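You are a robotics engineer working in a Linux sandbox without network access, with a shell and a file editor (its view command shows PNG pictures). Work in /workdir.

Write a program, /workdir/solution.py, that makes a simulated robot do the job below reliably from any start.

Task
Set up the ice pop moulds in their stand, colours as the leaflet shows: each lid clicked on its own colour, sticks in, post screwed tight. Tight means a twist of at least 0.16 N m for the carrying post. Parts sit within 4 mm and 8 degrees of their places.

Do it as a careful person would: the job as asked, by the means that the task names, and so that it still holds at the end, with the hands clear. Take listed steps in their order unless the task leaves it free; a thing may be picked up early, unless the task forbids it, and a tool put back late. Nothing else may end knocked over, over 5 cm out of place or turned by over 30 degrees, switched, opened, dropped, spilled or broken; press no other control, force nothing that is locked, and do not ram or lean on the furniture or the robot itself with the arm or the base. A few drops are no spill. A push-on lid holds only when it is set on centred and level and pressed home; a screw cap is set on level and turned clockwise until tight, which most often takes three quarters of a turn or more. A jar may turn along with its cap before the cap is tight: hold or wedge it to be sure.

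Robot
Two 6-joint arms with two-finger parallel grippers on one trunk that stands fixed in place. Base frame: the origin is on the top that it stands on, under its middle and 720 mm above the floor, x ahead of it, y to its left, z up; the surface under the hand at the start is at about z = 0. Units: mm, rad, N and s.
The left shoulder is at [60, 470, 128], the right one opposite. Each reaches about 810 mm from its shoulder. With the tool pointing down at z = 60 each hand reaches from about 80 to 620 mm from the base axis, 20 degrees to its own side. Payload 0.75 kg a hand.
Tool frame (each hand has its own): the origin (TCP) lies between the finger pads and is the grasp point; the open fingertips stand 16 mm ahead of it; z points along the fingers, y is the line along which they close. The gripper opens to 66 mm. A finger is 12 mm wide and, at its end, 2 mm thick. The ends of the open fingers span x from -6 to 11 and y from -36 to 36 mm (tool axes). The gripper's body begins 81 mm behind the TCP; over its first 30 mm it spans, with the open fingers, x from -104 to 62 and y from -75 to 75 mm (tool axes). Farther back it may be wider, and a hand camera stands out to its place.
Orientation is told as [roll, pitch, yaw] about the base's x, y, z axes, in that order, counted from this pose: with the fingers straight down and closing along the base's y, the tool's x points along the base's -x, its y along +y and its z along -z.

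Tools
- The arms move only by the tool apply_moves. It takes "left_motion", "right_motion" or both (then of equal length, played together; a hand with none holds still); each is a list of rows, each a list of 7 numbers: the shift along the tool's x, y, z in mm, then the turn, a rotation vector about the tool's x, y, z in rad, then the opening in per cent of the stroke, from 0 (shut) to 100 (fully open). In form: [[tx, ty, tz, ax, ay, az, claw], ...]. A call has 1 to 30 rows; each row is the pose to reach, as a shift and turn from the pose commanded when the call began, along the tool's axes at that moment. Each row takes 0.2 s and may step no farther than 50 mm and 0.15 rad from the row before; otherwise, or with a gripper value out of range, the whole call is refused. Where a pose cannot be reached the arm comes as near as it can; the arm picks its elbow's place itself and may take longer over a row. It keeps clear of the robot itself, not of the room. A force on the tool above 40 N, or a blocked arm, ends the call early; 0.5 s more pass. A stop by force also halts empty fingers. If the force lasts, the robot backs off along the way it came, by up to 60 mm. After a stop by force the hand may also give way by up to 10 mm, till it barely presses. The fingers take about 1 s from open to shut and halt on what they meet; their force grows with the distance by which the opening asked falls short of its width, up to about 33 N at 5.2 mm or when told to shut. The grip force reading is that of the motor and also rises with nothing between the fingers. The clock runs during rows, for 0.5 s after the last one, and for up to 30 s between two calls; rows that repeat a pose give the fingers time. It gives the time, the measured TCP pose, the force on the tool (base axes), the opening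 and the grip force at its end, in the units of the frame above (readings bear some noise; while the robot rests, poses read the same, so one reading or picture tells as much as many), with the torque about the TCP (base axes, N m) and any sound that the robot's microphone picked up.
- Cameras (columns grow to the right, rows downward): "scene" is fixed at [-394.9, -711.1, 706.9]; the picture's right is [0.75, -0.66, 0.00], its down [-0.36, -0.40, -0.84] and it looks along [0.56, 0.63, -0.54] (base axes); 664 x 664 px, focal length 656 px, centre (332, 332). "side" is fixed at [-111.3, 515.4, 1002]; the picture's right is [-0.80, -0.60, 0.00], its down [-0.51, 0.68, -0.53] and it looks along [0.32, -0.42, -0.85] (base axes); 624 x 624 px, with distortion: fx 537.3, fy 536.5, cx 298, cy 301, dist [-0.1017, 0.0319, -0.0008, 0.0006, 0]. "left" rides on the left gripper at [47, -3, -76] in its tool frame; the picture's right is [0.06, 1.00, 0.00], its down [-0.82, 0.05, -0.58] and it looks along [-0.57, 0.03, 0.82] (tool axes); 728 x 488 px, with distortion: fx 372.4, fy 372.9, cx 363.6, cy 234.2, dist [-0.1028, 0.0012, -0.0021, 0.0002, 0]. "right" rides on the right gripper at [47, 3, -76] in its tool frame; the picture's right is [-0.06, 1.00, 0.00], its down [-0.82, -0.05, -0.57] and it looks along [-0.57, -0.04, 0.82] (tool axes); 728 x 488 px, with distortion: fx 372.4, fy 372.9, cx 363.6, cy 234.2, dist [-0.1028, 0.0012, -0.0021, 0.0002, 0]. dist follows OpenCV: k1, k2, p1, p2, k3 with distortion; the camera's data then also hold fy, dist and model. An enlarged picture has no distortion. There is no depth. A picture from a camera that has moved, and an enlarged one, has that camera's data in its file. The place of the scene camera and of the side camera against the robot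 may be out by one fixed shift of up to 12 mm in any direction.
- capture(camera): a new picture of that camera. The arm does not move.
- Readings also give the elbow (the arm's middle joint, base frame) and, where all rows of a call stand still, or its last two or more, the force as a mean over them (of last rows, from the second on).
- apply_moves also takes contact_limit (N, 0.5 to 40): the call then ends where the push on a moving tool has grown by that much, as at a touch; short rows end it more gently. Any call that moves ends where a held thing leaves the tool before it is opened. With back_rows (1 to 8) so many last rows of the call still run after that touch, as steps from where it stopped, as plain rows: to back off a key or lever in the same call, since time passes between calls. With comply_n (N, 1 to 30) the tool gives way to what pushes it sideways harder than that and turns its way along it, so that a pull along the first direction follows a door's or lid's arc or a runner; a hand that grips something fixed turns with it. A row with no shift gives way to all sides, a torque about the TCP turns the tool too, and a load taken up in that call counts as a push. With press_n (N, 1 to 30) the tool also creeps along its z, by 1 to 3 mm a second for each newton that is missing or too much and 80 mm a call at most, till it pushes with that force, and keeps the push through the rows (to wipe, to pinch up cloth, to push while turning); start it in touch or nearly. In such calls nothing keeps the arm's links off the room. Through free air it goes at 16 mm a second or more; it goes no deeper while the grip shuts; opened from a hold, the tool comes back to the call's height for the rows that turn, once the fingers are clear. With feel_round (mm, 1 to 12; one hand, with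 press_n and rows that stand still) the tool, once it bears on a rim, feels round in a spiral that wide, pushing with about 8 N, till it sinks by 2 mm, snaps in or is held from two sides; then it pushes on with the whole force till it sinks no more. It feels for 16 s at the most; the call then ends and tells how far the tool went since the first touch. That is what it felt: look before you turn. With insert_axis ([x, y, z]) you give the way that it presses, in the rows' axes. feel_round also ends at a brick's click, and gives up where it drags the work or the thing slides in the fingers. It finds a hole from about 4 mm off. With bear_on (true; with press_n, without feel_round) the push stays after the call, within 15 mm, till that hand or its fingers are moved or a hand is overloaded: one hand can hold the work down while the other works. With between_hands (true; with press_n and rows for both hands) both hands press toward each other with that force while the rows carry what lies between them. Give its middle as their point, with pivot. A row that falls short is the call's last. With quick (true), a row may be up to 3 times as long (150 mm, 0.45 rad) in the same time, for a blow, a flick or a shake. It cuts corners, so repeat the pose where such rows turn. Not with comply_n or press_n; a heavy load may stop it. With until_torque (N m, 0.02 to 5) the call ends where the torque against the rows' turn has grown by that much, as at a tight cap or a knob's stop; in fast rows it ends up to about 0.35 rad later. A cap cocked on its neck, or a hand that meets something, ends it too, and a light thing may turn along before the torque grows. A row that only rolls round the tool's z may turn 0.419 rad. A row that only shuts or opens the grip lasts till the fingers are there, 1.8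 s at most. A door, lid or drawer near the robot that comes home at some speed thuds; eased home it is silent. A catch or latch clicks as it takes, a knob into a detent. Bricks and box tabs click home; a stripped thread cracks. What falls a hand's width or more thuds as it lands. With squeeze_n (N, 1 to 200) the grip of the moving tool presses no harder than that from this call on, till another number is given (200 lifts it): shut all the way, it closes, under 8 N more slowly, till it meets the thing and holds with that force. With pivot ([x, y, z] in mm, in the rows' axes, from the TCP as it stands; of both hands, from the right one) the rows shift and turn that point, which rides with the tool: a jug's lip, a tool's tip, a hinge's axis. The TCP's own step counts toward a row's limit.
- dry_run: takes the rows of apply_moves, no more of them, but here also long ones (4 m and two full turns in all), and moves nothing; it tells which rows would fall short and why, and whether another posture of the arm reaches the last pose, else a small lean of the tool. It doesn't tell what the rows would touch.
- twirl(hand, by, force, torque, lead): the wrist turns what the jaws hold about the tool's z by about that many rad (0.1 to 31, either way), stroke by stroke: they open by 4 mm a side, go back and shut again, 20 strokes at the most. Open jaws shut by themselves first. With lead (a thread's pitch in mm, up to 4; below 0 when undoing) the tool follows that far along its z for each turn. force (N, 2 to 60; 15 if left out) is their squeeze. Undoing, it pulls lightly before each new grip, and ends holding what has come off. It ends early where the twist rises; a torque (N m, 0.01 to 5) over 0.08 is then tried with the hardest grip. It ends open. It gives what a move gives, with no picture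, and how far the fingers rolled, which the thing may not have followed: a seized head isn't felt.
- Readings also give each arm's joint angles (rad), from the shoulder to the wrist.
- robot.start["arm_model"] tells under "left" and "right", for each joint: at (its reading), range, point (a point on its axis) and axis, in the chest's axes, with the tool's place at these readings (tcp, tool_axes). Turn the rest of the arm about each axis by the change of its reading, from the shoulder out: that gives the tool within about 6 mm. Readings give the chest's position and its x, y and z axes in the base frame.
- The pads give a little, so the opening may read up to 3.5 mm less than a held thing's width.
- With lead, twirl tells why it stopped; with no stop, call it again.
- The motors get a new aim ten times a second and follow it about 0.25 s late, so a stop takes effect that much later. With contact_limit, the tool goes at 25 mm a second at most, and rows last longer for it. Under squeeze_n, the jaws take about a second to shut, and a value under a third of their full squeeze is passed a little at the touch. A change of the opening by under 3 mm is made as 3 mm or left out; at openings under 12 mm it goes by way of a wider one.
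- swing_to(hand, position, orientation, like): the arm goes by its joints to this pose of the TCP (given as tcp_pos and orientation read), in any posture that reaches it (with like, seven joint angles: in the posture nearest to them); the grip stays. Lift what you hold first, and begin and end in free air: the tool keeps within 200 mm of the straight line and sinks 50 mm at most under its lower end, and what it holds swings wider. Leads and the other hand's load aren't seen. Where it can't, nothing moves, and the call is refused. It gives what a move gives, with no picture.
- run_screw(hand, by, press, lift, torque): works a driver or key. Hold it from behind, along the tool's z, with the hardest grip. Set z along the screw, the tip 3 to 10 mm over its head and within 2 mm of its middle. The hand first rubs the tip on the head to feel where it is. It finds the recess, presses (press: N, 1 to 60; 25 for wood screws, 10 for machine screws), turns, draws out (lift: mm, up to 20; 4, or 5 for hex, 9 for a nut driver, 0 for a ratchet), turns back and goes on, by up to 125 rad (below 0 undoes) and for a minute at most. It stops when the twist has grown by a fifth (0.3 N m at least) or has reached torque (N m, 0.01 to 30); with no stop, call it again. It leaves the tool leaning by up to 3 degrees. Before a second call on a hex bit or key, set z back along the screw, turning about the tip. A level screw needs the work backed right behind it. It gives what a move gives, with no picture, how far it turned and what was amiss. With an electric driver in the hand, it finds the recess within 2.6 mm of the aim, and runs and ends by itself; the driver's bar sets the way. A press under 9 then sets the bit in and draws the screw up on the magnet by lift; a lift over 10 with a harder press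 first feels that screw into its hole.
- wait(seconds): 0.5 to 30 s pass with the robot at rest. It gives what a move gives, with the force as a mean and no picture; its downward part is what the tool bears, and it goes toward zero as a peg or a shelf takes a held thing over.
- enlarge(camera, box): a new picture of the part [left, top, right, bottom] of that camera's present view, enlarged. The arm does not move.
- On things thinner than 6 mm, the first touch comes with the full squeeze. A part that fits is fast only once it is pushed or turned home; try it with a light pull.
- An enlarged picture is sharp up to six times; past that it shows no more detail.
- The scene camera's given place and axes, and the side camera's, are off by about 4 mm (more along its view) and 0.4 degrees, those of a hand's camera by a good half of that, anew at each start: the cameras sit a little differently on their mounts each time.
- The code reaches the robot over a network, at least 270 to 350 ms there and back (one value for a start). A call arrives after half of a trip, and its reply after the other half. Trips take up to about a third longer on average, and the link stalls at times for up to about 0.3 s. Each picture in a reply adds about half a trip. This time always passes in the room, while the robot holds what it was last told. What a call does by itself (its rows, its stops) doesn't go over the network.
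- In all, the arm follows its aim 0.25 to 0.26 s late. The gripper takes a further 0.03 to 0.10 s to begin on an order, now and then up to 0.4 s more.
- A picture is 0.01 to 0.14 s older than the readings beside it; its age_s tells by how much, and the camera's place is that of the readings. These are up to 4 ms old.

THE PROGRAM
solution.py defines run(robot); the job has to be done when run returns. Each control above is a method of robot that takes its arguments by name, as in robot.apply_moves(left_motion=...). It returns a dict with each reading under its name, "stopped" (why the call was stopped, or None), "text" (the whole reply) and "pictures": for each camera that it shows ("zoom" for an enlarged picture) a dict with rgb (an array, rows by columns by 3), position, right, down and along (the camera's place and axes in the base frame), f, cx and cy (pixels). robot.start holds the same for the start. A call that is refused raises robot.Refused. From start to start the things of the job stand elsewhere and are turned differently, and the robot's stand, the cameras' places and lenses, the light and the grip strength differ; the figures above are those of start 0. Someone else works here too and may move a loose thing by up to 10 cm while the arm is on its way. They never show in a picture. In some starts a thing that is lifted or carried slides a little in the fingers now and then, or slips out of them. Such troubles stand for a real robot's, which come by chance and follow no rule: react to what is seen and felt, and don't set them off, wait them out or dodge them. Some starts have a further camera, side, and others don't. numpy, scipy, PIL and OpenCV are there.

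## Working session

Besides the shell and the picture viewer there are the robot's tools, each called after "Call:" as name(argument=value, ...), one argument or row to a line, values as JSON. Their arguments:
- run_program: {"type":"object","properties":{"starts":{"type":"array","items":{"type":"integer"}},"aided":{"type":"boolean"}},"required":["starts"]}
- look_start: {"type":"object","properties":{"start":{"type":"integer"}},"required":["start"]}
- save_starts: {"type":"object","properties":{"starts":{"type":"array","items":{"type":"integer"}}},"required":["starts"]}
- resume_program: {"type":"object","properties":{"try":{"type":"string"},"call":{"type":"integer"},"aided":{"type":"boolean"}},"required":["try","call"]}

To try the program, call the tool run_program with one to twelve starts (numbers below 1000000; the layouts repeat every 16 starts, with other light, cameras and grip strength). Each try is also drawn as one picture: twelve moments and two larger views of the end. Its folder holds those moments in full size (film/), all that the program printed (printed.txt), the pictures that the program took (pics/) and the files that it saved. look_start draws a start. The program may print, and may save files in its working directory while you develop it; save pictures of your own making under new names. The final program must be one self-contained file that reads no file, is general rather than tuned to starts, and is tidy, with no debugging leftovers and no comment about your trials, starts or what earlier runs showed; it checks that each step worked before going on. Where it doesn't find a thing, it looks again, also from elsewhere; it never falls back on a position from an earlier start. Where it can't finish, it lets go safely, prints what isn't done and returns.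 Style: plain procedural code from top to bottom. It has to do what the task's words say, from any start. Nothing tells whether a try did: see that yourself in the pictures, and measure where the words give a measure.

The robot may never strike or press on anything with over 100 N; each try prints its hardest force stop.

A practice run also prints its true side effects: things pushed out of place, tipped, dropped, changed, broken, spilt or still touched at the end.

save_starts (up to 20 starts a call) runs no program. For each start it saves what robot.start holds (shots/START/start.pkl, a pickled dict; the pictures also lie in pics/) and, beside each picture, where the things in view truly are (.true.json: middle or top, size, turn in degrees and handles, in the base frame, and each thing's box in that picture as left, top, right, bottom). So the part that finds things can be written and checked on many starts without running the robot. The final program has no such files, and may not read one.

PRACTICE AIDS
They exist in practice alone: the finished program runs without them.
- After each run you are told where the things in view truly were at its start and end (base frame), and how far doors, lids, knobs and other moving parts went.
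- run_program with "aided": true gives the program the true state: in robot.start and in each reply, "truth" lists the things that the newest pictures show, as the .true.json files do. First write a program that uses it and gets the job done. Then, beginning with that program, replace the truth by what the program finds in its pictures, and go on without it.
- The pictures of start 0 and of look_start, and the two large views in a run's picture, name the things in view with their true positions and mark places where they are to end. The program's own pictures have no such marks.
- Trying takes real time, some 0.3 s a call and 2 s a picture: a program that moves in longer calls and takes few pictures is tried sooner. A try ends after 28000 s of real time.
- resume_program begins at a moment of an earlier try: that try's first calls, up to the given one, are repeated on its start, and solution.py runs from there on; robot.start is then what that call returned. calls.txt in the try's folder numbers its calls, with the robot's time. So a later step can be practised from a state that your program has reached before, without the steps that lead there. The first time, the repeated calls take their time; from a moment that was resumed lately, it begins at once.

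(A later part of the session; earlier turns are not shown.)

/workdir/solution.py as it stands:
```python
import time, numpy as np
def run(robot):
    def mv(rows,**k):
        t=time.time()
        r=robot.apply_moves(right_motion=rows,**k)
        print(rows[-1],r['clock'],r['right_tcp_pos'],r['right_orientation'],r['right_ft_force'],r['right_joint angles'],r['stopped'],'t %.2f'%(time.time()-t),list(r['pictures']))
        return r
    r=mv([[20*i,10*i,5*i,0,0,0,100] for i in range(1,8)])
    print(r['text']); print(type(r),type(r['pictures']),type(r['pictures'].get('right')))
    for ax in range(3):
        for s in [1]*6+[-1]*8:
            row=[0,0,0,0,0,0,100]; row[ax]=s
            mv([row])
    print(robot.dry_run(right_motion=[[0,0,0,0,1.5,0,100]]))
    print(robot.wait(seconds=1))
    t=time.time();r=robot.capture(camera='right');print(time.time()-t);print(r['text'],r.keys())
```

Call:
run_program(
  starts=[0],
)

```text
start 0: the program ran to its end; ended at 51 s after 46 calls; force stops 0; side effects: none; picture: runs/003_start0/film.png
truly, at the start (base frame, mm): red mould middle [398.0, 266.0, 44.0], turned -159.0 degrees; pop stick middle [248.0, -193.0, 61.0], turned -90.0 degrees; orange mould middle [404.0, 80.0, 44.0], turned 138.0 degrees; pop stick middle [247.0, -238.0, 61.0], turned -90.0 degrees; yellow mould middle [124.0, 104.0, 44.0], turned 21.0 degrees; pop stick middle [247.0, -283.0, 61.0], turned -90.0 degrees; green mould middle [42.0, 201.0, 44.0], turned -144.0 degrees; pop stick middle [204.0, -192.0, 61.0], turned -90.0 degrees; blue mould middle [167.0, 277.0, 44.0], turned -99.0 degrees; pop stick middle [203.0, -237.0, 61.0], turned -90.0 degrees; purple mould middle [478.0, 407.0, 44.0], turned -164.0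 degrees; pop stick middle [203.0, -282.0, 61.0], turned -90.0 degrees; red lid middle [87.0, -20.0, 9.0], turned -76.0 degrees; orange lid middle [459.0, -351.0, 9.0], turned -86.0 degrees; yellow lid middle [407.0, -13.0, 9.0], turned 176.0 degrees; green lid middle [476.0, -250.0, 9.0], turned -59.0 degrees
truly, at the end (base frame, mm): red mould middle [398.0, 266.0, 44.0], turned -159.0 degrees; pop stick middle [248.0, -193.0, 61.0], turned -90.0 degrees; orange mould middle [404.0, 80.0, 44.0], turned 138.0 degrees; pop stick middle [247.0, -238.0, 61.0], turned -90.0 degrees; yellow mould middle [124.0, 104.0, 44.0], turned 21.0 degrees; pop stick middle [247.0, -283.0, 61.0], turned -90.0 degrees; green mould middle [42.0, 201.0, 44.0], turned -144.0 degrees; pop stick middle [204.0, -192.0, 61.0], turned -90.0 degrees; blue mould middle [167.0, 277.0, 44.0], turned -99.0 degrees; pop stick middle [203.0, -237.0, 61.0], turned -90.0 degrees; purple mould middle [478.0, 407.0, 44.0], turned -164.0 degrees; pop stick middle [203.0, -282.0, 61.0], turned -90.0 degrees; red lid middle [87.0, -20.0, 9.0], turned -76.0 degrees; orange lid middle [459.0, -351.0, 9.0], turned -86.0 degrees; yellow lid middle [407.0, -13.0, 9.0], turned 176.0 degrees; green lid middle [476.0, -250.0, 9.0], turned -59.0 degrees
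0.0] [0.3, 1.2, -6.3] [1.271, 0.614, 0.0, 0.82, -0.005, 1.745, 1.269] None t 0.36 []
[0, 0, -1, 0, 0, 0, 100] 46.7 [212.3, 18.4, 184.1] [-0.033, 0.005, 0.0] [-3.0, -7.7, -8.3] [1.271, 0.614, 0.0, 0.806, -0.003, 1.754, 1.269] None t 0.30 []
[0, 0, -1, 0, 0, 0, 100] 47.8 [212.4, 18.4, 184.6] [-0.031, 0.005, 0.0] [1.8, 8.4, -1.7] [1.271, 0.614, 0.0, 0.806, -0.003, 1.754, 1.269] None t 0.33 []
{'stopped': None, 'text': 'right hand would fall short: row 1 (row 1: joint 5 at its end (1 is at the shoulder); short by 1.0 mm and 0.733 rad; another posture of the arm reaches the last pose)', 'right hand would fall short': 'row 1 (row 1: joint 5 at its end (1 is at the shoulder); short by 1.0 mm and 0.733 rad; another posture of the arm reaches the last pose)', 'pictures': {}}
{'stopped': None, 'text': 'clock: 50.1\nleft_tcp_pos: [404.6, 306.6, 230.0]\nleft_orientation: [0.009, 0.009, -0.002]\nleft_ft_force: [-0.2, 0.2, 0.2]\nleft_mean force: [0.05, 0.12, 0.04]\nleft_torque: [-0.02, 0.03, 0.01]\nleft_width: 66.0\nleft_finger_force: 0.0\nleft_joint angles: [0.445, 0.082, 0.0, 1.463, -0.003, 1.607, 0.443]\nleft_elbow: [135.9, 434.0, 422.0]\nright_tcp_pos: [212.4, 18.5, 185.2]\nright_orientation: [-0.031, 0.004, 0.0]\nright_ft_force: [1.9, 7.4, -0.7]\nright_mean force: [2.21, 8.18, -0.78]\nright_torque: [0.13, -0.06, -0.07]\nright_width: 66.0\nright_finger_force: 0.0\nright_joint angles: [1.271, 0.613, 0.0, 0.806, -0.003, 1.754, 1.269]\nright_elbow: [126.1, -258.8, 339.2]\nchest position: [0.0, 0.1, 128.0]\nchest axes: [[1.0, 0.0, 0.0], [0.0, 1.0, 0.0], [0.0, 0.0, 1.0]]', 'clock': 50.1, 'left_tcp_pos': [404.6, 306.6, 230.0], 'left_orientation': [0.009, 0.009, -0.002], 'left_ft_force': [-0.2, 0.2, 0.2], 'left_mean force': [0.05, 0.12, 0.04], 'left_torque': [-0.02, 0.03, 0.01], 'left_width':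 66.0, 'left_finger_force': 0.0, 'left_joint angles': [0.445, 0.082, 0.0, 1.463, -0.003, 1.607, 0.443], 'left_elbow': [135.9, 434.0, 422.0], 'right_tcp_pos': [212.4, 18.5, 185.2], 'right_orientation': [-0.031, 0.004, 0.0], 'right_ft_force': [1.9, 7.4, -0.7], 'right_mean force': [2.21, 8.18, -0.78], 'right_torque': [0.13, -0.06, -0.07], 'right_width': 66.0, 'right_finger_force': 0.0, 'right_joint angles': [1.271, 0.613, 0.0, 0.806, -0.003, 1.754, 1.269], 'right_elbow': [126.1, -258.8, 339.2], 'chest position': [0.0, 0.1, 128.0], 'chest axes': [[1.0, 0.0, 0.0], [0.0, 1.0, 0.0], [0.0, 0.0, 1.0]], 'pictures': {}}
0.8402552604675293
taken dict_keys(['stopped', 'text', 'taken', 'pictures'])
```

```bash
cd /workdir; d=$(ls -d runs/* | tail -1); cat $d/printed.txt; ls $d/pics | wc -l; ls $d/pics | head -30
```

```text
[140, 70, 35, 0, 0, 0, 100] 2.1 [211.8, 19.3, 186.5] [-0.028, 0.002, 0.004] [4.9, 12.5, 4.5] [1.272, 0.614, 0.0, 0.798, -0.005, 1.756, 1.267] None t 0.70 []
clock: 2.1
left_tcp_pos: [404.7, 306.8, 229.8]
left_orientation: [0.007, 0.009, 0.0]
left_ft_force: [-1.4, -0.1, -1.6]
left_torque: [-0.13, -0.02, -0.04]
left_width: 66.0
left_finger_force: 0.0
left_joint angles: [0.443, 0.082, 0.0, 1.464, -0.002, 1.607, 0.442]
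left_elbow: [135.9, 434.0, 422.0]
right_tcp_pos: [211.8, 19.3, 186.5]
right_orientation: [-0.028, 0.002, 0.004]
right_ft_force: [4.9, 12.5, 4.5]
right_torque: [-0.31, 0.17, 0.08]
right_width: 66.0
right_finger_force: 0.1
right_joint angles: [1.272, 0.614, 0.0, 0.798, -0.005, 1.756, 1.267]
right_elbow: [124.8, -257.9, 339.1]
right joints allow a turn about the tool's z of: [1.745, -4.189]
chest position: [0.0, 0.1, 128.0]
chest axes: [[1.0, 0.0, 0.0], [0.0, 1.0, 0.0], [0.0, 0.0, 1.0]]
<class 'dict'> <class 'dict'> <class 'NoneType'>
[1, 0, 0, 0, 0, 0, 100] 3.2 [211.7, 19.6, 186.5] [-0.026, 0.002, 0.002] [1.0, 2.2, -1.9] [1.272, 0.614, 0.0, 0.798, -0.005, 1.756, 1.269] None t 0.33 []
[1, 0, 0, 0, 0, 0, 100] 4.3 [210.4, 20.2, 186.6] [-0.026, 0.002, 0.002] [4.4, 11.2, 2.7] [1.276, 0.614, 0.0, 0.798, -0.005, 1.756, 1.272] None t 0.34 []
[1, 0, 0, 0, 0, 0, 100] 5.4 [209.2, 20.4, 187.0] [-0.026, 0.002, 0.002] [3.5, 11.2, 2.8] [1.278, 0.614, 0.0, 0.798, -0.005, 1.756, 1.274] None t 0.30 []
[1, 0, 0, 0, 0, 0, 100] 6.5 [209.0, 20.4, 187.1] [-0.026, 0.002, 0.002] [6.3, 19.2, 6.4] [1.278, 0.614, 0.0, 0.798, -0.005, 1.756, 1.274] None t 0.47 []
[1, 0, 0, 0, 0, 0, 100] 7.6 [207.6, 20.3, 185.5] [-0.03, 0.003, 0.002] [7.5, 22.6, 8.5] [1.281, 0.613, 0.0, 0.803, -0.005, 1.754, 1.278] None t 0.32 []
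[1, 0, 0, 0, 0, 0, 100] 8.7 [206.4, 20.4, 185.3] [-0.03, 0.003, 0.002] [6.3, 20.0, 7.4] [1.283, 0.613, 0.0, 0.805, -0.005, 1.754, 1.279] None t 0.30 []
[-1, 0, 0, 0, 0, 0, 100] 9.7 [206.3, 20.5, 184.5] [-0.031, 0.003, 0.002] [3.9, 11.4, 2.1] [1.283, 0.613, 0.0, 0.808, -0.005, 1.752, 1.279] None t 0.29 []
[-1, 0, 0, 0, 0, 0, 100] 10.8 [206.4, 20.4, 184.7] [-0.03, 0.003, 0.002] [-0.2, 0.3, -4.0] [1.283, 0.613, 0.0, 0.808, -0.005, 1.752, 1.279] None t 0.30 []
[-1, 0, 0, 0, 0, 0, 100] 12.0 [206.5, 20.4, 185.0] [-0.03, 0.003, 0.002] [-0.5, 1.2, -3.6] [1.283, 0.611, 0.0, 0.808, -0.005, 1.752, 1.279] None t 0.48 []
[-1, 0, 0, 0, 0, 0, 100] 13.1 [207.6, 20.0, 185.3] [-0.03, 0.003, 0.0] [1.0, 1.9, -3.0] [1.279, 0.611, 0.0, 0.808, -0.005, 1.752, 1.279] None t 0.32 []
[-1, 0, 0, 0, 0, 0, 100] 14.2 [208.5, 20.3, 186.3] [-0.026, 0.002, 0.0] [-4.7, -10.9, -8.8] [1.279, 0.611, 0.0, 0.805, -0.005, 1.752, 1.278] None t 0.29 []
[-1, 0, 0, 0, 0, 0, 100] 15.4 [209.9, 19.8, 186.8] [-0.024, 0.002, 0.0] [-3.7, -13.7, -8.8] [1.276, 0.611, 0.0, 0.803, -0.005, 1.752, 1.274] None t 0.34 []
[-1, 0, 0, 0, 0, 0, 100] 16.6 [210.9, 19.9, 189.2] [-0.021, 0.002, 0.0] [-4.0, -8.9, -5.3] [1.274, 0.611, 0.0, 0.796, -0.005, 1.758, 1.272] None t 0.35 []
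[-1, 0, 0, 0, 0, 0, 100] 17.7 [212.2, 19.6, 189.5] [-0.021, 0.002, 0.0] [-1.8, -4.3, -3.1] [1.271, 0.611, 0.0, 0.796, -0.005, 1.758, 1.269] None t 0.44 []
[0, 1, 0, 0, 0, 0, 100] 18.8 [212.4, 19.9, 190.4] [-0.017, 0.0, 0.0] [-6.5, -18.4, -8.3] [1.271, 0.611, 0.0, 0.791, -0.005, 1.758, 1.269] None t 0.32 []
[0, 1, 0, 0, 0, 0, 100] 19.8 [212.7, 20.6, 194.2] [-0.012, -0.002, 0.0] [-6.8, -22.3, -10.5] [1.271, 0.611, 0.0, 0.778, -0.005, 1.763, 1.269] None t 0.30 []
[0, 1, 0, 0, 0, 0, 100] 21.0 [212.7, 20.9, 197.1] [-0.007, -0.003, 0.0] [-8.6, -24.4, -9.2] [1.271, 0.611, 0.0, 0.766, -0.005, 1.77, 1.269] None t 0.31 []
[0, 1, 0, 0, 0, 0, 100] 22.0 [212.8, 21.7, 196.9] [-0.007, -0.003, 0.0] [-7.7, -26.0, -10.1] [1.271, 0.616, 0.0, 0.759, -0.005, 1.773, 1.269] None t 0.30 []
[0, 1, 0, 0, 0, 0, 100] 23.0 [213.1, 22.8, 197.5] [-0.007, -0.003, 0.0] [-7.1, -25.2, -11.2] [1.271, 0.621, 0.0, 0.749, -0.005, 1.777, 1.269] None t 0.44 []
[0, 1, 0, 0, 0, 0, 100] 24.1 [213.5, 24.0, 197.1] [-0.007, -0.003, 0.0] [-8.1, -25.7, -9.6] [1.271, 0.628, 0.0, 0.737, -0.005, 1.782, 1.269] None t 0.32 []
[0, -1, 0, 0, 0, 0, 100] 25.1 [213.4, 24.1, 196.8] [-0.009, -0.003, 0.0] [4.1, 7.6, 7.0] [1.272, 0.63, 0.0, 0.735, -0.005, 1.784, 1.269] None t 0.31 []
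[0, -1, 0, 0, 0, 0, 100] 26.2 [213.3, 23.9, 196.4] [-0.009, -0.003, 0.0] [2.4, 7.6, 5.8] [1.272, 0.63, 0.0, 0.737, -0.005, 1.784, 1.269] None t 0.29 []
[0, -1, 0, 0, 0, 0, 100] 27.3 [212.9, 22.6, 191.3] [-0.021, 0.0, 0.0] [6.2, 16.4, 7.8] [1.272, 0.63, 0.0, 0.754, -0.005, 1.777, 1.269] None t 0.31 []
[0, -1, 0, 0, 0, 0, 100] 28.4 [212.8, 22.6, 190.0] [-0.023, 0.002, 0.0] [5.4, 17.0, 8.8] [1.272, 0.63, 0.0, 0.759, -0.005, 1.775, 1.269] None t 0.52 []
[0, -1, 0, 0, 0, 0, 100] 29.4 [212.4, 21.5, 185.3] [-0.03, 0.004, 0.0] [7.1, 23.2, 7.8] [1.272, 0.63, 0.0, 0.775, -0.005, 1.766, 1.269] None t 0.34 []
[0, -1, 0, 0, 0, 0, 100] 30.6 [212.4, 20.9, 181.6] [-0.035, 0.005, 0.0] [5.9, 21.8, 5.0] [1.272, 0.628, 0.0, 0.789, -0.005, 1.759, 1.269] None t 0.39 []
[0, -1, 0, 0, 0, 0, 100] 31.7 [212.3, 20.6, 180.4] [-0.038, 0.007, 0.0] [8.7, 28.5, 8.0] [1.272, 0.628, 0.0, 0.794, -0.005, 1.758, 1.269] None t 0.32 []
[0, -1, 0, 0, 0, 0, 100] 32.7 [212.1, 19.3, 180.4] [-0.038, 0.007, 0.0] [8.0, 27.7, 6.8] [1.272, 0.621, 0.0, 0.806, -0.005, 1.752, 1.269] None t 0.31 []
[0, 0, 1, 0, 0, 0, 100] 33.8 [212.2, 19.4, 180.2] [-0.037, 0.007, 0.0] [9.0, 28.1, 8.6] [1.271, 0.621, 0.0, 0.808, -0.005, 1.751, 1.269] None t 0.44 []
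[0, 0, 1, 0, 0, 0, 100] 34.9 [212.1, 19.3, 179.0] [-0.037, 0.007, 0.0] [7.8, 27.1, 7.4] [1.271, 0.62, 0.0, 0.813, -0.005, 1.745, 1.269] None t 0.33 []
[0, 0, 1, 0, 0, 0, 100] 36.0 [212.2, 19.1, 177.3] [-0.038, 0.007, 0.0] [8.1, 27.5, 8.4] [1.271, 0.62, 0.0, 0.82, -0.005, 1.74, 1.269] None t 0.31 []
[0, 0, 1, 0, 0, 0, 100] 37.0 [212.2, 19.0, 177.1] [-0.038, 0.007, 0.0] [8.3, 27.9, 8.6] [1.271, 0.62, 0.0, 0.822, -0.005, 1.74, 1.269] None t 0.31 []
[0, 0, 1, 0, 0, 0, 100] 38.1 [212.2, 19.2, 175.7] [-0.038, 0.007, 0.0] [8.4, 28.1, 7.1] [1.271, 0.618, 0.0, 0.827, -0.005, 1.735, 1.269] None t 0.30 []
[0, 0, 1, 0, 0, 0, 100] 39.2 [212.3, 19.1, 174.5] [-0.038, 0.007, 0.0] [8.6, 28.3, 8.3] [1.271, 0.618, 0.0, 0.833, -0.005, 1.73, 1.269] None t 0.44 []
[0, 0, -1, 0, 0, 0, 100] 40.2 [212.3, 19.0, 174.7] [-0.038, 0.007, 0.0] [5.1, 19.2, 2.7] [1.271, 0.616, 0.0, 0.834, -0.005, 1.73, 1.269] None t 0.29 []
[0, 0, -1, 0, 0, 0, 100] 41.3 [212.3, 19.0, 175.0] [-0.038, 0.007, 0.0] [1.9, 7.3, -4.4] [1.271, 0.616, 0.0, 0.834, -0.005, 1.73, 1.269] None t 0.29 []
[0, 0, -1, 0, 0, 0, 100] 42.3 [212.1, 18.0, 175.8] [-0.042, 0.007, 0.0] [-1.0, -1.5, -7.2] [1.271, 0.616, 0.0, 0.833, -0.005, 1.737, 1.269] None t 0.30 []
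[0, 0, -1, 0, 0, 0, 100] 43.5 [212.3, 18.3, 178.6] [-0.039, 0.007, 0.0] [-2.0, -5.1, -8.0] [1.271, 0.616, 0.0, 0.824, -0.005, 1.742, 1.269] None t 0.33 []
[0, 0, -1, 0, 0, 0, 100] 44.5 [212.2, 18.5, 179.4] [-0.036, 0.007, 0.0] [-1.8, -3.6, -7.6] [1.271, 0.614, 0.0, 0.822, -0.005, 1.744, 1.269] None t 0.49 []
[0, 0, -1, 0, 0, 0, 100] 45.6 [212.1, 18.2, 179.9] [-0.038, 0.007, 0.0] [0.3, 1.2, -6.3] [1.271, 0.614, 0.0, 0.82, -0.005, 1.745, 1.269] None t 0.36 []
[0, 0, -1, 0, 0, 0, 100] 46.7 [212.3, 18.4, 184.1] [-0.033, 0.005, 0.0] [-3.0, -7.7, -8.3] [1.271, 0.614, 0.0, 0.806, -0.003, 1.754, 1.269] None t 0.30 []
[0, 0, -1, 0, 0, 0, 100] 47.8 [212.4, 18.4, 184.6] [-0.031, 0.005, 0.0] [1.8, 8.4, -1.7] [1.271, 0.614, 0.0, 0.806, -0.003, 1.754, 1.269] None t 0.33 []
{'stopped': None, 'text': 'right hand would fall short: row 1 (row 1: joint 5 at its end (1 is at the shoulder); short by 1.0 mm and 0.733 rad; another posture of the arm reaches the last pose)', 'right hand would fall short': 'row 1 (row 1: joint 5 at its end (1 is at the shoulder); short by 1.0 mm and 0.733 rad; another posture of the arm reaches the last pose)', 'pictures': {}}
{'stopped': None, 'text': 'clock: 50.1\nleft_tcp_pos: [404.6, 306.6, 230.0]\nleft_orientation: [0.009, 0.009, -0.002]\nleft_ft_force: [-0.2, 0.2, 0.2]\nleft_mean force: [0.05, 0.12, 0.04]\nleft_torque: [-0.02, 0.03, 0.01]\nleft_width: 66.0\nleft_finger_force: 0.0\nleft_joint angles: [0.445, 0.082, 0.0, 1.463, -0.003, 1.607, 0.443]\nleft_elbow: [135.9, 434.0, 422.0]\nright_tcp_pos: [212.4, 18.5, 185.2]\nright_orientation: [-0.031, 0.004, 0.0]\nright_ft_force: [1.9, 7.4, -0.7]\nright_mean force: [2.21, 8.18, -0.78]\nright_torque: [0.13, -0.06, -0.07]\nright_width: 66.0\nright_finger_force: 0.0\nright_joint angles: [1.271, 0.613, 0.0, 0.806,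 -0.003, 1.754, 1.269]\nright_elbow: [126.1, -258.8, 339.2]\nchest position: [0.0, 0.1, 128.0]\nchest axes: [[1.0, 0.0, 0.0], [0.0, 1.0, 0.0], [0.0, 0.0, 1.0]]', 'clock': 50.1, 'left_tcp_pos': [404.6, 306.6, 230.0], 'left_orientation': [0.009, 0.009, -0.002], 'left_ft_force': [-0.2, 0.2, 0.2], 'left_mean force': [0.05, 0.12, 0.04], 'left_torque': [-0.02, 0.03, 0.01], 'left_width': 66.0, 'left_finger_force': 0.0, 'left_joint angles': [0.445, 0.082, 0.0, 1.463, -0.003, 1.607, 0.443], 'left_elbow': [135.9, 434.0, 422.0], 'right_tcp_pos': [212.4, 18.5, 185.2], 'right_orientation': [-0.031, 0.004, 0.0], 'right_ft_force': [1.9, 7.4, -0.7], 'right_mean force': [2.21, 8.18, -0.78], 'right_torque': [0.13, -0.06, -0.07], 'right_width': 66.0, 'right_finger_force': 0.0, 'right_joint angles': [1.271, 0.613, 0.0, 0.806, -0.003, 1.754, 1.269], 'right_elbow': [126.1, -258.8, 339.2], 'chest position': [0.0, 0.1, 128.0], 'chest axes': [[1.0, 0.0, 0.0], [0.0, 1.0, 0.0], [0.0, 0.0, 1.0]], 'pictures': {}}
0.8402552604675293
taken dict_keys(['stopped', 'text', 'taken', 'pictures'])
10
000_left.json
000_left.png
000_right.json
000_right.png
000_scene.json
000_scene.png
000_side.json
000_side.png
055_right.json
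055_right.png
```

```bash
mkdir -p /workdir/dev; cd /workdir; cat > dev/u.py <<'E'
import json,cv2,numpy as np,pickle,glob
def loadpic(path):
    p=json.load(open(path[:-4]+'.json'))
    for k in ('position','right','down','along','dist'):
        if k in p: p[k]=np.array(p[k],float)
    p['rgb']=cv2.imread(path)[...,::-1].copy()
    return p
def ray(p,u,v):
    K=np.array([[p['f'],0,p['cx']],[0,p.get('fy',p['f']),p['cy']],[0,0,1]])
    x,y=cv2.undistortPoints(np.array([[[u,v]]],float),K,p.get('dist',np.zeros(5)))[0,0]
    d=p['right']*x+p['down']*y+p['along']
    return d/np.linalg.norm(d)
def onz(p,u,v,z):
    d=ray(p,u,v); return p['position']+d*(z-p['position'][2])/d[2]
def tri(obs):
    A=np.zeros((3,3));b=np.zeros(3)
    for p,u,v in obs:
        d=ray(p,u,v);M=np.eye(3)-np.outer(d,d);A+=M;b+=M@p['position']
    X=np.linalg.solve(A,b)
    return X,[np.linalg.norm(np.cross(X-p['position'],ray(p,u,v))) for p,u,v in obs]
def sheet(ims,cols,path,size=None):
    if size: ims=[cv2.resize(i,size,interpolation=cv2.INTER_AREA) for i in ims]
    h=max(i.shape[0] for i in ims);w=max(i.shape[1] for i in ims)
    rows=(len(ims)+cols-1)//cols
    o=np.zeros((h*rows,w*cols,3),np.uint8)
    for k,i in enumerate(ims): o[k//cols*h:k//cols*h+i.shape[0],k%cols*w:k%cols*w+i.shape[1]]=i
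    cv2.imwrite(path,o[...,::-1])
E
python3 -c "
import sys;sys.path.insert(0,'dev')
from u import *
np.set_printoptions(precision=1,suppress=True)
P=[None]+[loadpic(f'runs/002_start0/pics/00{i}_zoom.png') for i in range(1,7)]
print([p['rgb'].shape for p in P[1:]])
a=P[2];b=P[4];s=624/664
print('stud',tri([(a,1096-664,338),(b,320*s,(917-664)*s)]))
for n,(u,v),(u2,v2) in [('FL',(877,308),(270,1143)),('FR',(1157,491),(533,845)),('BL',(1044,238),(95,1018))]:
  print(n,tri([(a,u-664,v*664/664+0),(b,u2*s,(v2-664)*s)]))
"

```

```text
[(664, 664, 3), (664, 664, 3), (624, 624, 3), (624, 624, 3), (624, 624, 3), (664, 664, 3)]
stud (array([279.6,  75.4,  76.8]), [np.float64(1.8551049609061743), np.float64(1.8551049609062065)])
FL (array([210.8, 209.8,  66. ]), [np.float64(1.9258748785171043), np.float64(1.925874878516948)])
FR (array([209.5, -56.2,  65.5]), [np.float64(2.2706933358259342), np.float64(2.270693335825939)])
BL (array([348.3, 209.4,  66.9]), [np.float64(2.708294873440966), np.float64(2.7082948734410524)])
```

```bash
cd /workdir; cat > dev/kin0.py <<'E'
import numpy as np, pickle, time
from scipy.spatial.transform import Rotation as Rot
R0=np.diag([-1.,1,-1])
RT=np.array([[0.,0,1],[0,1,0],[-1,0,0]])
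SH={'left':np.array([60.,470,128]),'right':np.array([60.,-470,128])}
L1=np.hypot(300,59.55);A1=np.arctan2(59.55,300);L2=300.;L3=199.7
def rx(a): c,s=np.cos(a),np.sin(a); return np.array([[1,0,0],[0,c,-s],[0,s,c]])
def ry(a): c,s=np.cos(a),np.sin(a); return np.array([[c,0,s],[0,1,0],[-s,0,c]])
def rz(a): c,s=np.cos(a),np.sin(a); return np.array([[c,-s,0],[s,c,0],[0,0,1]])
def pose(R,p):
    T=np.eye(4);T[:3,:3]=R;T[:3,3]=p;return T
inv=np.linalg.inv
def rv(R): return Rot.from_matrix(R).as_rotvec()
def ex(v): return Rot.from_rotvec(v).as_matrix()
def rpy(o): return Rot.from_euler('xyz',o).as_matrix()@R0
def torpy(R): return Rot.from_matrix(R@R0).as_euler('xyz')
def fk(h,q):
    Ra=rz(q[0]);Rf=Ra@ry(q[1]+q[2]-np.pi/2)
    W=SH[h]+Ra@ry(q[1]+A1)@[0,0,L1]+Rf@[L2,0,0]
    R=Rf@rx(q[3])@ry(q[4])@rx(q[5])@RT
    return pose(R,W+L3*R[:,2])
def ik(h,T):
    w=T[:3,3]-L3*T[:3,2]-SH[h]
    a=np.arctan2(w[1],w[0]);r=np.hypot(w[0],w[1]);d=np.hypot(r,w[2])
    if d>L1+L2-.5: return None
    up=np.arctan2(w[2],r)
    q2=np.pi/2-up-np.arccos((L1**2+d*d-L2**2)/(2*L1*d))-A1
    pf=-up+np.arccos((L2**2+d*d-L1**2)/(2*L2*d))
    M=(rz(a)@ry(pf)).T@T[:3,:3]@RT.T
    return np.array([a,q2,pf+np.pi/2-q2,np.arctan2(M[1,0],-M[2,0]),np.arccos(np.clip(M[0,0],-1,1)),np.arctan2(M[0,1],M[0,2])])
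def jac(h,q):
    T=fk(h,q);J=np.zeros((6,6))
    for i in range(6):
        d=np.zeros(6);d[i]=1e-6;U=fk(h,q+d)
        J[:3,i]=(U[:3,3]-T[:3,3])/1e-6;J[3:,i]=rv(U[:3,:3]@T[:3,:3].T)/1e-6
    return J
def readT(r,h): return pose(rpy(r[h+'_orientation']),r[h+'_tcp_pos'])
def readq(r,h):
    q=np.array(r[h+'_joint angles'])[[0,1,3,4,5,6]]
    return q*([1]*6 if h=='right' else [-1,1,1,-1,1,-1])
def down(x,y,z,yaw=0,tilt=0,side=0): return pose(rz(yaw)@ry(tilt)@rx(side)@R0,[x,y,z])
E
cat > dev/exp1.py <<'E'
def run(robot):
    log=[];cmd={}
    def swing(h,T):
        r=robot.swing_to(hand=h,position=list(T[:3,3]),orientation=list(torpy(T[:3,:3])))
        cmd[h]=T;log.append(dict(k='swing',h=h,cmd=T,r=r));return r
    def move(h,T,claw=100,step=30,hold=0):
        D=inv(cmd[h])@T;w=rv(D[:3,:3])
        n=int(max(1,np.ceil(np.linalg.norm(D[:3,3])/step),np.ceil(np.linalg.norm(w)/.12)))
        rows=[list(D[:3,3]*i/n)+list(w*i/n)+[claw] for i in list(range(1,n+1))+[n]*hold]
        r=robot.apply_moves(**{h+'_motion':rows});cmd[h]=T
        log.append(dict(k='move',h=h,cmd=T,r=r,rows=rows))
        if r['stopped']: print('STOP',r['stopped'])
        return r
    def cap(c):
        p=robot.capture(camera=c)['pictures'][c];log.append(dict(k='pic',h=c,p=p))
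    rng=np.random.default_rng(0)
    park={'left':down(330,520,260),'right':down(330,-520,260)}
    for h in park: swing(h,park[h])
    cap('scene');cap('side')
    for c,box in [('scene',[240,260,420,400]),('side',[190,230,350,390]),('scene',[345,340,505,500]),('side',[20,110,270,360])]:
        log.append(dict(k='zoom',h=c,p=robot.enlarge(camera=c,box=box)['pictures']['zoom']))
    for h in park:
        swing(h,down(270,76,260))
        i=0
        while i<30:
            yaw=rng.uniform(-2.0,2.0)+(0.8 if h=='right' else -.8);z=rng.uniform(150,240)
            T=down(0,0,z,yaw,rng.uniform(-.3,.4)*(i%2),rng.uniform(-.3,.3)*(i%2))
            c=T@[47,0,-76,1];d=T[:3,:3]@[-.33,0,.94]
            hit=c[:3]+d*(62-c[2])/d[2]
            T[:2,3]=np.array([279,76])-hit[:2]+rng.uniform(-15,15,2)
            q=ik(h,T)
            if q is None or q[4]>2.1 or abs(q[5])>2.9 or q[2]<.2: continue
            if np.linalg.norm(rv(cmd[h][:3,:3].T@T[:3,:3]))>2.8: continue
            r=move(h,T);i+=1
            print(h,np.round(q,2),np.round(readq(r,h)-q,3),np.round(readT(r,h)[:3,3]-T[:3,3],1))
            cap(h)
        move(h,down(270,76,260));swing(h,park[h])
    pickle.dump(log,open('log.pkl','wb'))
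E
cat dev/kin0.py dev/exp1.py > solution.py; python3 -c "
import sys;sys.path.insert(0,'dev')
from kin0 import *
d=pickle.load(open('shots/0/start.pkl','rb'))
for h in SH: print(ik(h,readT(d,h)),readq(d,h),fk(h,readq(d,h))[:3,3],readT(d,h)[:3,3])
"
```

```text
[-4.43018986e-01  8.16943318e-02  1.46461472e+00 -1.98047485e-04
  1.60736498e+00 -4.42997530e-01] [-0.443  0.082  1.464 -0.     1.607 -0.442] [404.72081203 306.44699541 229.86546436] [404.5 306.5 229.8]
[ 9.65637994e-01  6.57456637e-01  5.80186447e-01 -1.15267523e-03
  1.91779937e+00  9.64211497e-01] [0.965 0.658 0.579 0.    1.92  0.963] [350.93930489 -49.98023895 227.56147155] [351.  -49.7 227.5]
```

Call:
run_program(
  starts=[0],
)

```text
start 0: the program crashed; ended at 125 s after 72 calls; force stops 0; side effects: none; picture: runs/004_start0/film.png
truly, at the start (base frame, mm): red mould middle [398.0, 266.0, 44.0], turned -159.0 degrees; pop stick middle [248.0, -193.0, 61.0], turned -90.0 degrees; orange mould middle [404.0, 80.0, 44.0], turned 138.0 degrees; pop stick middle [247.0, -238.0, 61.0], turned -90.0 degrees; yellow mould middle [124.0, 104.0, 44.0], turned 21.0 degrees; pop stick middle [247.0, -283.0, 61.0], turned -90.0 degrees; green mould middle [42.0, 201.0, 44.0], turned -144.0 degrees; pop stick middle [204.0, -192.0, 61.0], turned -90.0 degrees; blue mould middle [167.0, 277.0, 44.0], turned -99.0 degrees; pop stick middle [203.0, -237.0, 61.0], turned -90.0 degrees; purple mould middle [478.0, 407.0, 44.0], turned -164.0 degrees; pop stick middle [203.0, -282.0, 61.0], turned -90.0 degrees; red lid middle [87.0, -20.0, 9.0], turned -76.0 degrees; orange lid middle [459.0, -351.0, 9.0], turned -86.0 degrees; yellow lid middle [407.0, -13.0, 9.0], turned 176.0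 degrees; green lid middle [476.0, -250.0, 9.0], turned -59.0 degrees
truly, at the end (base frame, mm): red mould middle [398.0, 266.0, 44.0], turned -159.0 degrees; pop stick middle [248.0, -193.0, 61.0], turned -90.0 degrees; orange mould middle [404.0, 80.0, 44.0], turned 138.0 degrees; pop stick middle [247.0, -238.0, 61.0], turned -90.0 degrees; yellow mould middle [124.0, 104.0, 44.0], turned 21.0 degrees; pop stick middle [247.0, -283.0, 61.0], turned -90.0 degrees; green mould middle [42.0, 201.0, 44.0], turned -144.0 degrees; pop stick middle [204.0, -192.0, 61.0], turned -90.0 degrees; blue mould middle [167.0, 277.0, 44.0], turned -99.0 degrees; pop stick middle [203.0, -237.0, 61.0], turned -90.0 degrees; purple mould middle [478.0, 407.0, 44.0], turned -164.0 degrees; pop stick middle [203.0, -282.0, 61.0], turned -90.0 degrees; red lid middle [87.0, -20.0, 9.0], turned -76.0 degrees; orange lid middle [459.0, -351.0, 9.0], turned -86.0 degrees; yellow lid middle [407.0, -13.0, 9.0], turned 176.0 degrees; green lid middle [476.0, -250.0, 9.0], turned -59.0 degrees
7  1.22  0.37  1.68  0.97] [ 0.002  0.004  0.016 -0.004  0.002 -0.006] [-0.9  2.3 -6. ]
left [-1.14  0.27  1.19  0.    1.68 -1.55] [-0.004  0.041 -0.004  0.002  0.004  0.006] [  1.   -4.  -17.2]
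left [-0.8   0.22  1.46 -0.43  1.43 -1.03] [-0.005  0.027  0.003  0.013 -0.002 -0.005] [  1.   -0.3 -13.4]
left [-1.07  0.25  1.37  0.    1.52  0.36] [ 0.004  0.038  0.002 -0.005  0.001 -0.003] [  1.1  -1.2 -17.4]
left [-1.27  0.29  1.39  0.25  1.44 -2.04] [ 0.     0.001  0.015 -0.002 -0.005  0.002] [-0.8  2.3 -5.3]
left [-1.1   0.32  1.23  0.    1.59 -1.54] [-0.004  0.     0.016  0.005 -0.004 -0.01 ] [-1.9  1.6 -4.8]
left [-1.03  0.43  1.13 -0.1   1.6  -2.06] [-0.003  0.003  0.015  0.005  0.     0.006] [-1.7  2.2 -5.9]
left [-1.05  0.14  1.37  0.    1.62  0.13] [ 0.001  0.042 -0.005 -0.     0.005 -0.006] [  2.1  -3.5 -15.5]
left [-0.82  0.28  1.38 -0.26  1.49  1.95] [-0.005 -0.002  0.019  0.007 -0.008 -0.008] [-2.   1.6 -5.4]
left [-1.1   0.35  1.31  0.    1.48 -2.08] [ 0.136  0.021 -0.042 -0.136  0.115  5.132] [23.9 27.2  5.8]
left [-0.96  0.46  0.91 -0.15  2.   -0.17] [-0.011 -0.087  0.359  0.019 -0.404  3.229] [  2.3 -10.2 -70.5]
left [-1.14  0.37  1.17  0.    1.6  -1.87] [ 0.314  0.1    0.143 -0.208  0.11   3.537] [ 57.1  89.6 -73.5]
left [-1.22  0.57  0.94  0.17  1.79 -1.85] [ 0.497 -0.158  0.616 -0.552 -0.237  3.707] [ 42.2 129.8 -81.2]
left [-1.07  0.16  1.35  0.    1.63  0.15] [ 0.21   0.452 -0.316 -0.298  0.233  2.908] [ 56.  -20.1 -94.8]
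left [-1.04  0.68  0.83 -0.09  2.01 -0.35] [ 0.034 -0.478  0.98  -0.049 -0.848  2.828] [-35.2  67.3 -73.8]
left [-1.11  0.43  1.05  0.    1.66 -2.23] [ 0.261 -0.109  0.47  -0.278  0.02   3.025] [ -9.7 116.3 -67.4]
left [-0.8   0.48  1.02 -0.38  1.89 -0.43] [-0.354  0.025  0.151  0.445 -0.105  2.52 ] [-70.2 -25.2 -66.2]
Traceback (most recent call last):
  File "solution.py", line 64, in run
    swing(h,down(270,76,260))
    ~~~~~^^^^^^^^^^^^^^^^^^^^
  File "solution.py", line 45, in swing
    r=robot.swing_to(hand=h,position=list(T[:3,3]),orientation=list(torpy(T[:3,:3])))
Refused: it found no way there; nothing moved
```

```bash
cd /workdir; d=$(ls -d runs/* | tail -1); ls $d; cut -c1-150 $d/printed.txt | awk 'NR%3==0'
```

```text
calls.txt
film
film.png
pics
printed.txt
solution.py
left [-1.02  0.24  1.39  0.    1.51  0.58] [ 0.001  0.016  0.01  -0.002 -0.    -0.01 ] [ 0.1  1.2 -9.6]
left [-1.24  0.4   1.2   0.18  1.7  -0.81] [ 0.005  0.002  0.014 -0.008 -0.003  0.01 ] [-0.3  2.  -4.4]
left [-1.07  0.24  1.46  0.    1.44  0.12] [-0.003  0.044 -0.004  0.007 -0.003  0.01 ] [  1.1  -2.3 -17.4]
left [-0.95  0.22  1.43 -0.22  1.41 -1.92] [-0.002  0.009 -0.     0.004  0.005  0.007] [ 0.1  0.3 -3.9]
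left [-1.14  0.27  1.19  0.    1.68 -1.55] [-0.004  0.041 -0.004  0.002  0.004  0.006] [  1.   -4.  -17.2]
left [-1.27  0.29  1.39  0.25  1.44 -2.04] [ 0.     0.001  0.015 -0.002 -0.005  0.002] [-0.8  2.3 -5.3]
left [-1.05  0.14  1.37  0.    1.62  0.13] [ 0.001  0.042 -0.005 -0.     0.005 -0.006] [  2.1  -3.5 -15.5]
left [-0.96  0.46  0.91 -0.15  2.   -0.17] [-0.011 -0.087  0.359  0.019 -0.404  3.229] [  2.3 -10.2 -70.5]
left [-1.07  0.16  1.35  0.    1.63  0.15] [ 0.21   0.452 -0.316 -0.298  0.233  2.908] [ 56.  -20.1 -94.8]
left [-0.8   0.48  1.02 -0.38  1.89 -0.43] [-0.354  0.025  0.151  0.445 -0.105  2.52 ] [-70.2 -25.2 -66.2]
  File "<frozen runpy>", line 88, in _run_code
  File "solution.py", line 64, in run
  File "solution.py", line 45, in swing
    return self._answer()
```

```bash
cd /workdir; python3 - <<'E'
s=open('dev/exp1.py').read()
a=s.index("    def move(");b=s.index("    def cap(")
s=s[:a]+'''    def move(h,T,claw=100,step=30,hold=0):
        qa,qb=ik(h,cmd[h]),ik(h,T)
        n=int(max(1,np.ceil(np.linalg.norm(cmd[h][:3,3]-T[:3,3])/step),np.ceil(np.abs(qa-qb).sum()/.14)))
        P=[fk(h,qa+(qb-qa)*i/n) for i in range(1,n+1)]
        while P:
            Ds=[inv(cmd[h])@U for U in P[:20]]
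            rows=[list(D[:3,3])+list(rv(D[:3,:3]))+[claw] for D in Ds]
            r=robot.apply_moves(**{h+'_motion':rows});cmd[h]=P[:20][-1];P=P[20:]
            log.append(dict(k='move',h=h,cmd=cmd[h],r=r,rows=rows))
            if r['stopped']: print('STOP',r['stopped'])
        return r
'''+s[b:]
s=s.replace("            if np.linalg.norm(rv(cmd[h][:3,:3].T@T[:3,:3]))>2.8: continue\n","").replace("            print(h,np.round(q,2)","            if 0:print(h,np.round(q,2)")
s=s.replace("    rng=","    print(robot.start['text'][:0])\n    rng=")
open('dev/exp1.py','w').write(s)
E
cat dev/kin0.py dev/exp1.py > solution.py
```

```text
(no output)
```

Call:
run_program(
  starts=[0,16,32],
)

```text
start 0: the program crashed; ended at 173 s after 82 calls; force stops 0; side effects: none; picture: runs/005_start0/film.png
truly, at the start (base frame, mm): red mould middle [398.0, 266.0, 44.0], turned -159.0 degrees; pop stick middle [248.0, -193.0, 61.0], turned -90.0 degrees; orange mould middle [404.0, 80.0, 44.0], turned 138.0 degrees; pop stick middle [247.0, -238.0, 61.0], turned -90.0 degrees; yellow mould middle [124.0, 104.0, 44.0], turned 21.0 degrees; pop stick middle [247.0, -283.0, 61.0], turned -90.0 degrees; green mould middle [42.0, 201.0, 44.0], turned -144.0 degrees; pop stick middle [204.0, -192.0, 61.0], turned -90.0 degrees; blue mould middle [167.0, 277.0, 44.0], turned -99.0 degrees; pop stick middle [203.0, -237.0, 61.0], turned -90.0 degrees; purple mould middle [478.0, 407.0, 44.0], turned -164.0 degrees; pop stick middle [203.0, -282.0, 61.0], turned -90.0 degrees; red lid middle [87.0, -20.0, 9.0], turned -76.0 degrees; orange lid middle [459.0, -351.0, 9.0], turned -86.0 degrees; yellow lid middle [407.0, -13.0, 9.0], turned 176.0 degrees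; green lid middle [476.0, -250.0, 9.0], turned -59.0 degrees
truly, at the end (base frame, mm): red mould middle [398.0, 266.0, 44.0], turned -159.0 degrees; pop stick middle [248.0, -193.0, 61.0], turned -90.0 degrees; orange mould middle [404.0, 80.0, 44.0], turned 138.0 degrees; pop stick middle [247.0, -238.0, 61.0], turned -90.0 degrees; yellow mould middle [124.0, 104.0, 44.0], turned 21.0 degrees; pop stick middle [247.0, -283.0, 61.0], turned -90.0 degrees; green mould middle [42.0, 201.0, 44.0], turned -144.0 degrees; pop stick middle [204.0, -192.0, 61.0], turned -90.0 degrees; blue mould middle [167.0, 277.0, 44.0], turned -99.0 degrees; pop stick middle [203.0, -237.0, 61.0], turned -90.0 degrees; purple mould middle [478.0, 407.0, 44.0], turned -164.0 degrees; pop stick middle [203.0, -282.0, 61.0], turned -90.0 degrees; red lid middle [87.0, -20.0, 9.0], turned -76.0 degrees; orange lid middle [459.0, -351.0, 9.0], turned -86.0 degrees; yellow lid middle [407.0, -13.0, 9.0], turned 176.0 degrees; green lid middle [476.0, -250.0, 9.0], turned -59.0 degrees

Traceback (most recent call last):
  File "solution.py", line 68, in run
    swing(h,down(270,76,260))
    ~~~~~^^^^^^^^^^^^^^^^^^^^
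  File "solution.py", line 45, in swing
    r=robot.swing_to(hand=h,position=list(T[:3,3]),orientation=list(torpy(T[:3,:3])))
Refused: it found no way there; nothing moved

start 16: the program crashed; ended at 176 s after 82 calls; force stops 0; side effects: none; picture: runs/005_start16/film.png
truly, at the start (base frame, mm): red mould middle [398.0, 266.0, 44.0], turned -159.0 degrees; pop stick middle [248.0, -193.0, 61.0], turned -90.0 degrees; orange mould middle [404.0, 80.0, 44.0], turned 138.0 degrees; pop stick middle [247.0, -238.0, 61.0], turned -90.0 degrees; yellow mould middle [124.0, 104.0, 44.0], turned 21.0 degrees; pop stick middle [247.0, -283.0, 61.0], turned -90.0 degrees; green mould middle [42.0, 201.0, 44.0], turned -144.0 degrees; pop stick middle [204.0, -192.0, 61.0], turned -90.0 degrees; blue mould middle [167.0, 277.0, 44.0], turned -99.0 degrees; pop stick middle [203.0, -237.0, 61.0], turned -90.0 degrees; purple mould middle [478.0, 407.0, 44.0], turned -164.0 degrees; pop stick middle [203.0, -282.0, 61.0], turned -90.0 degrees; red lid middle [87.0, -20.0, 9.0], turned -76.0 degrees; orange lid middle [459.0, -351.0, 9.0], turned -86.0 degrees; yellow lid middle [407.0, -13.0, 9.0], turned 176.0 degrees; green lid middle [476.0, -250.0, 9.0], turned -59.0 degrees
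truly, at the end (base frame, mm): red mould middle [398.0, 266.0, 44.0], turned -159.0 degrees; pop stick middle [248.0, -193.0, 61.0], turned -90.0 degrees; orange mould middle [404.0, 80.0, 44.0], turned 138.0 degrees; pop stick middle [247.0, -238.0, 61.0], turned -90.0 degrees; yellow mould middle [124.0, 104.0, 44.0], turned 21.0 degrees; pop stick middle [247.0, -283.0, 61.0], turned -90.0 degrees; green mould middle [42.0, 201.0, 44.0], turned -144.0 degrees; pop stick middle [204.0, -192.0, 61.0], turned -90.0 degrees; blue mould middle [167.0, 277.0, 44.0], turned -99.0 degrees; pop stick middle [203.0, -237.0, 61.0], turned -90.0 degrees; purple mould middle [478.0, 407.0, 44.0], turned -164.0 degrees; pop stick middle [203.0, -282.0, 61.0], turned -90.0 degrees; red lid middle [87.0, -20.0, 9.0], turned -76.0 degrees; orange lid middle [459.0, -351.0, 9.0], turned -86.0 degrees; yellow lid middle [407.0, -13.0, 9.0], turned 176.0 degrees; green lid middle [476.0, -250.0, 9.0], turned -59.0 degrees

Traceback (most recent call last):
  File "solution.py", line 68, in run
    swing(h,down(270,76,260))
    ~~~~~^^^^^^^^^^^^^^^^^^^^
  File "solution.py", line 45, in swing
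    r=robot.swing_to(hand=h,position=list(T[:3,3]),orientation=list(torpy(T[:3,:3])))
Refused: it found no way there; nothing moved

start 32: the program crashed; ended at 175 s after 82 calls; force stops 0; side effects: none; picture: runs/005_start32/film.png
truly, at the start (base frame, mm): red mould middle [398.0, 266.0, 44.0], turned -159.0 degrees; pop stick middle [248.0, -193.0, 61.0], turned -90.0 degrees; orange mould middle [404.0, 80.0, 44.0], turned 138.0 degrees; pop stick middle [247.0, -238.0, 61.0], turned -90.0 degrees; yellow mould middle [124.0, 104.0, 44.0], turned 21.0 degrees; pop stick middle [247.0, -283.0, 61.0], turned -90.0 degrees; green mould middle [42.0, 201.0, 44.0], turned -144.0 degrees; pop stick middle [204.0, -192.0, 61.0], turned -90.0 degrees; blue mould middle [167.0, 277.0, 44.0], turned -99.0 degrees; pop stick middle [203.0, -237.0, 61.0], turned -90.0 degrees; purple mould middle [478.0, 407.0, 44.0], turned -164.0 degrees; pop stick middle [203.0, -282.0, 61.0], turned -90.0 degrees; red lid middle [87.0, -20.0, 9.0], turned -76.0 degrees; orange lid middle [459.0, -351.0, 9.0], turned -86.0 degrees; yellow lid middle [407.0, -13.0, 9.0], turned 176.0 degrees; green lid middle [476.0, -250.0, 9.0], turned -59.0 degrees
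truly, at the end (base frame, mm): red mould middle [398.0, 266.0, 44.0], turned -159.0 degrees; pop stick middle [248.0, -193.0, 61.0], turned -90.0 degrees; orange mould middle [404.0, 80.0, 44.0], turned 138.0 degrees; pop stick middle [247.0, -238.0, 61.0], turned -90.0 degrees; yellow mould middle [124.0, 104.0, 44.0], turned 21.0 degrees; pop stick middle [247.0, -283.0, 61.0], turned -90.0 degrees; green mould middle [42.0, 201.0, 44.0], turned -144.0 degrees; pop stick middle [204.0, -192.0, 61.0], turned -90.0 degrees; blue mould middle [167.0, 277.0, 44.0], turned -99.0 degrees; pop stick middle [203.0, -237.0, 61.0], turned -90.0 degrees; purple mould middle [478.0, 407.0, 44.0], turned -164.0 degrees; pop stick middle [203.0, -282.0, 61.0], turned -90.0 degrees; red lid middle [87.0, -20.0, 9.0], turned -76.0 degrees; orange lid middle [459.0, -351.0, 9.0], turned -86.0 degrees; yellow lid middle [407.0, -13.0, 9.0], turned 176.0 degrees; green lid middle [476.0, -250.0, 9.0], turned -59.0 degrees

Traceback (most recent call last):
  File "solution.py", line 68, in run
    swing(h,down(270,76,260))
    ~~~~~^^^^^^^^^^^^^^^^^^^^
  File "solution.py", line 45, in swing
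    r=robot.swing_to(hand=h,position=list(T[:3,3]),orientation=list(torpy(T[:3,:3])))
Refused: it found no way there; nothing moved
```

```bash
cd /workdir; ls runs; d=$(ls -d runs/* | tail -1); ls $d
```

```text
002_start0
003_start0
004_start0
005_start0
005_start16
005_start32
calls.txt
film
film.png
pics
printed.txt
solution.py
```

```bash
cd /workdir; ls runs/005_start0/pics/*.png | xargs -n1 basename | tr '\n' ' '; python3 -c "
import sys;sys.path.insert(0,'dev')
from u import *
fs=sorted(glob.glob('runs/005_start0/pics/*_left.png'))[1:]
sheet([loadpic(f)['rgb'] for f in fs[:6]],2,'v/a.png')
"
```

```text
000_left.png 000_right.png 000_scene.png 000_side.png 003_scene.png 004_side.png 005_zoom.png 006_zoom.png 007_zoom.png 008_zoom.png 012_left.png 015_left.png 019_left.png 022_left.png 024_left.png 027_left.png 031_left.png 034_left.png 036_left.png 040_left.png 043_left.png 046_left.png 049_left.png 051_left.png 055_left.png 058_left.png 060_left.png 065_left.png 067_left.png 070_left.png 074_left.png 076_left.png 080_left.png 084_left.png 087_left.png 089_left.png 093_left.png 095_left.png 099_left.png 101_left.png 
```

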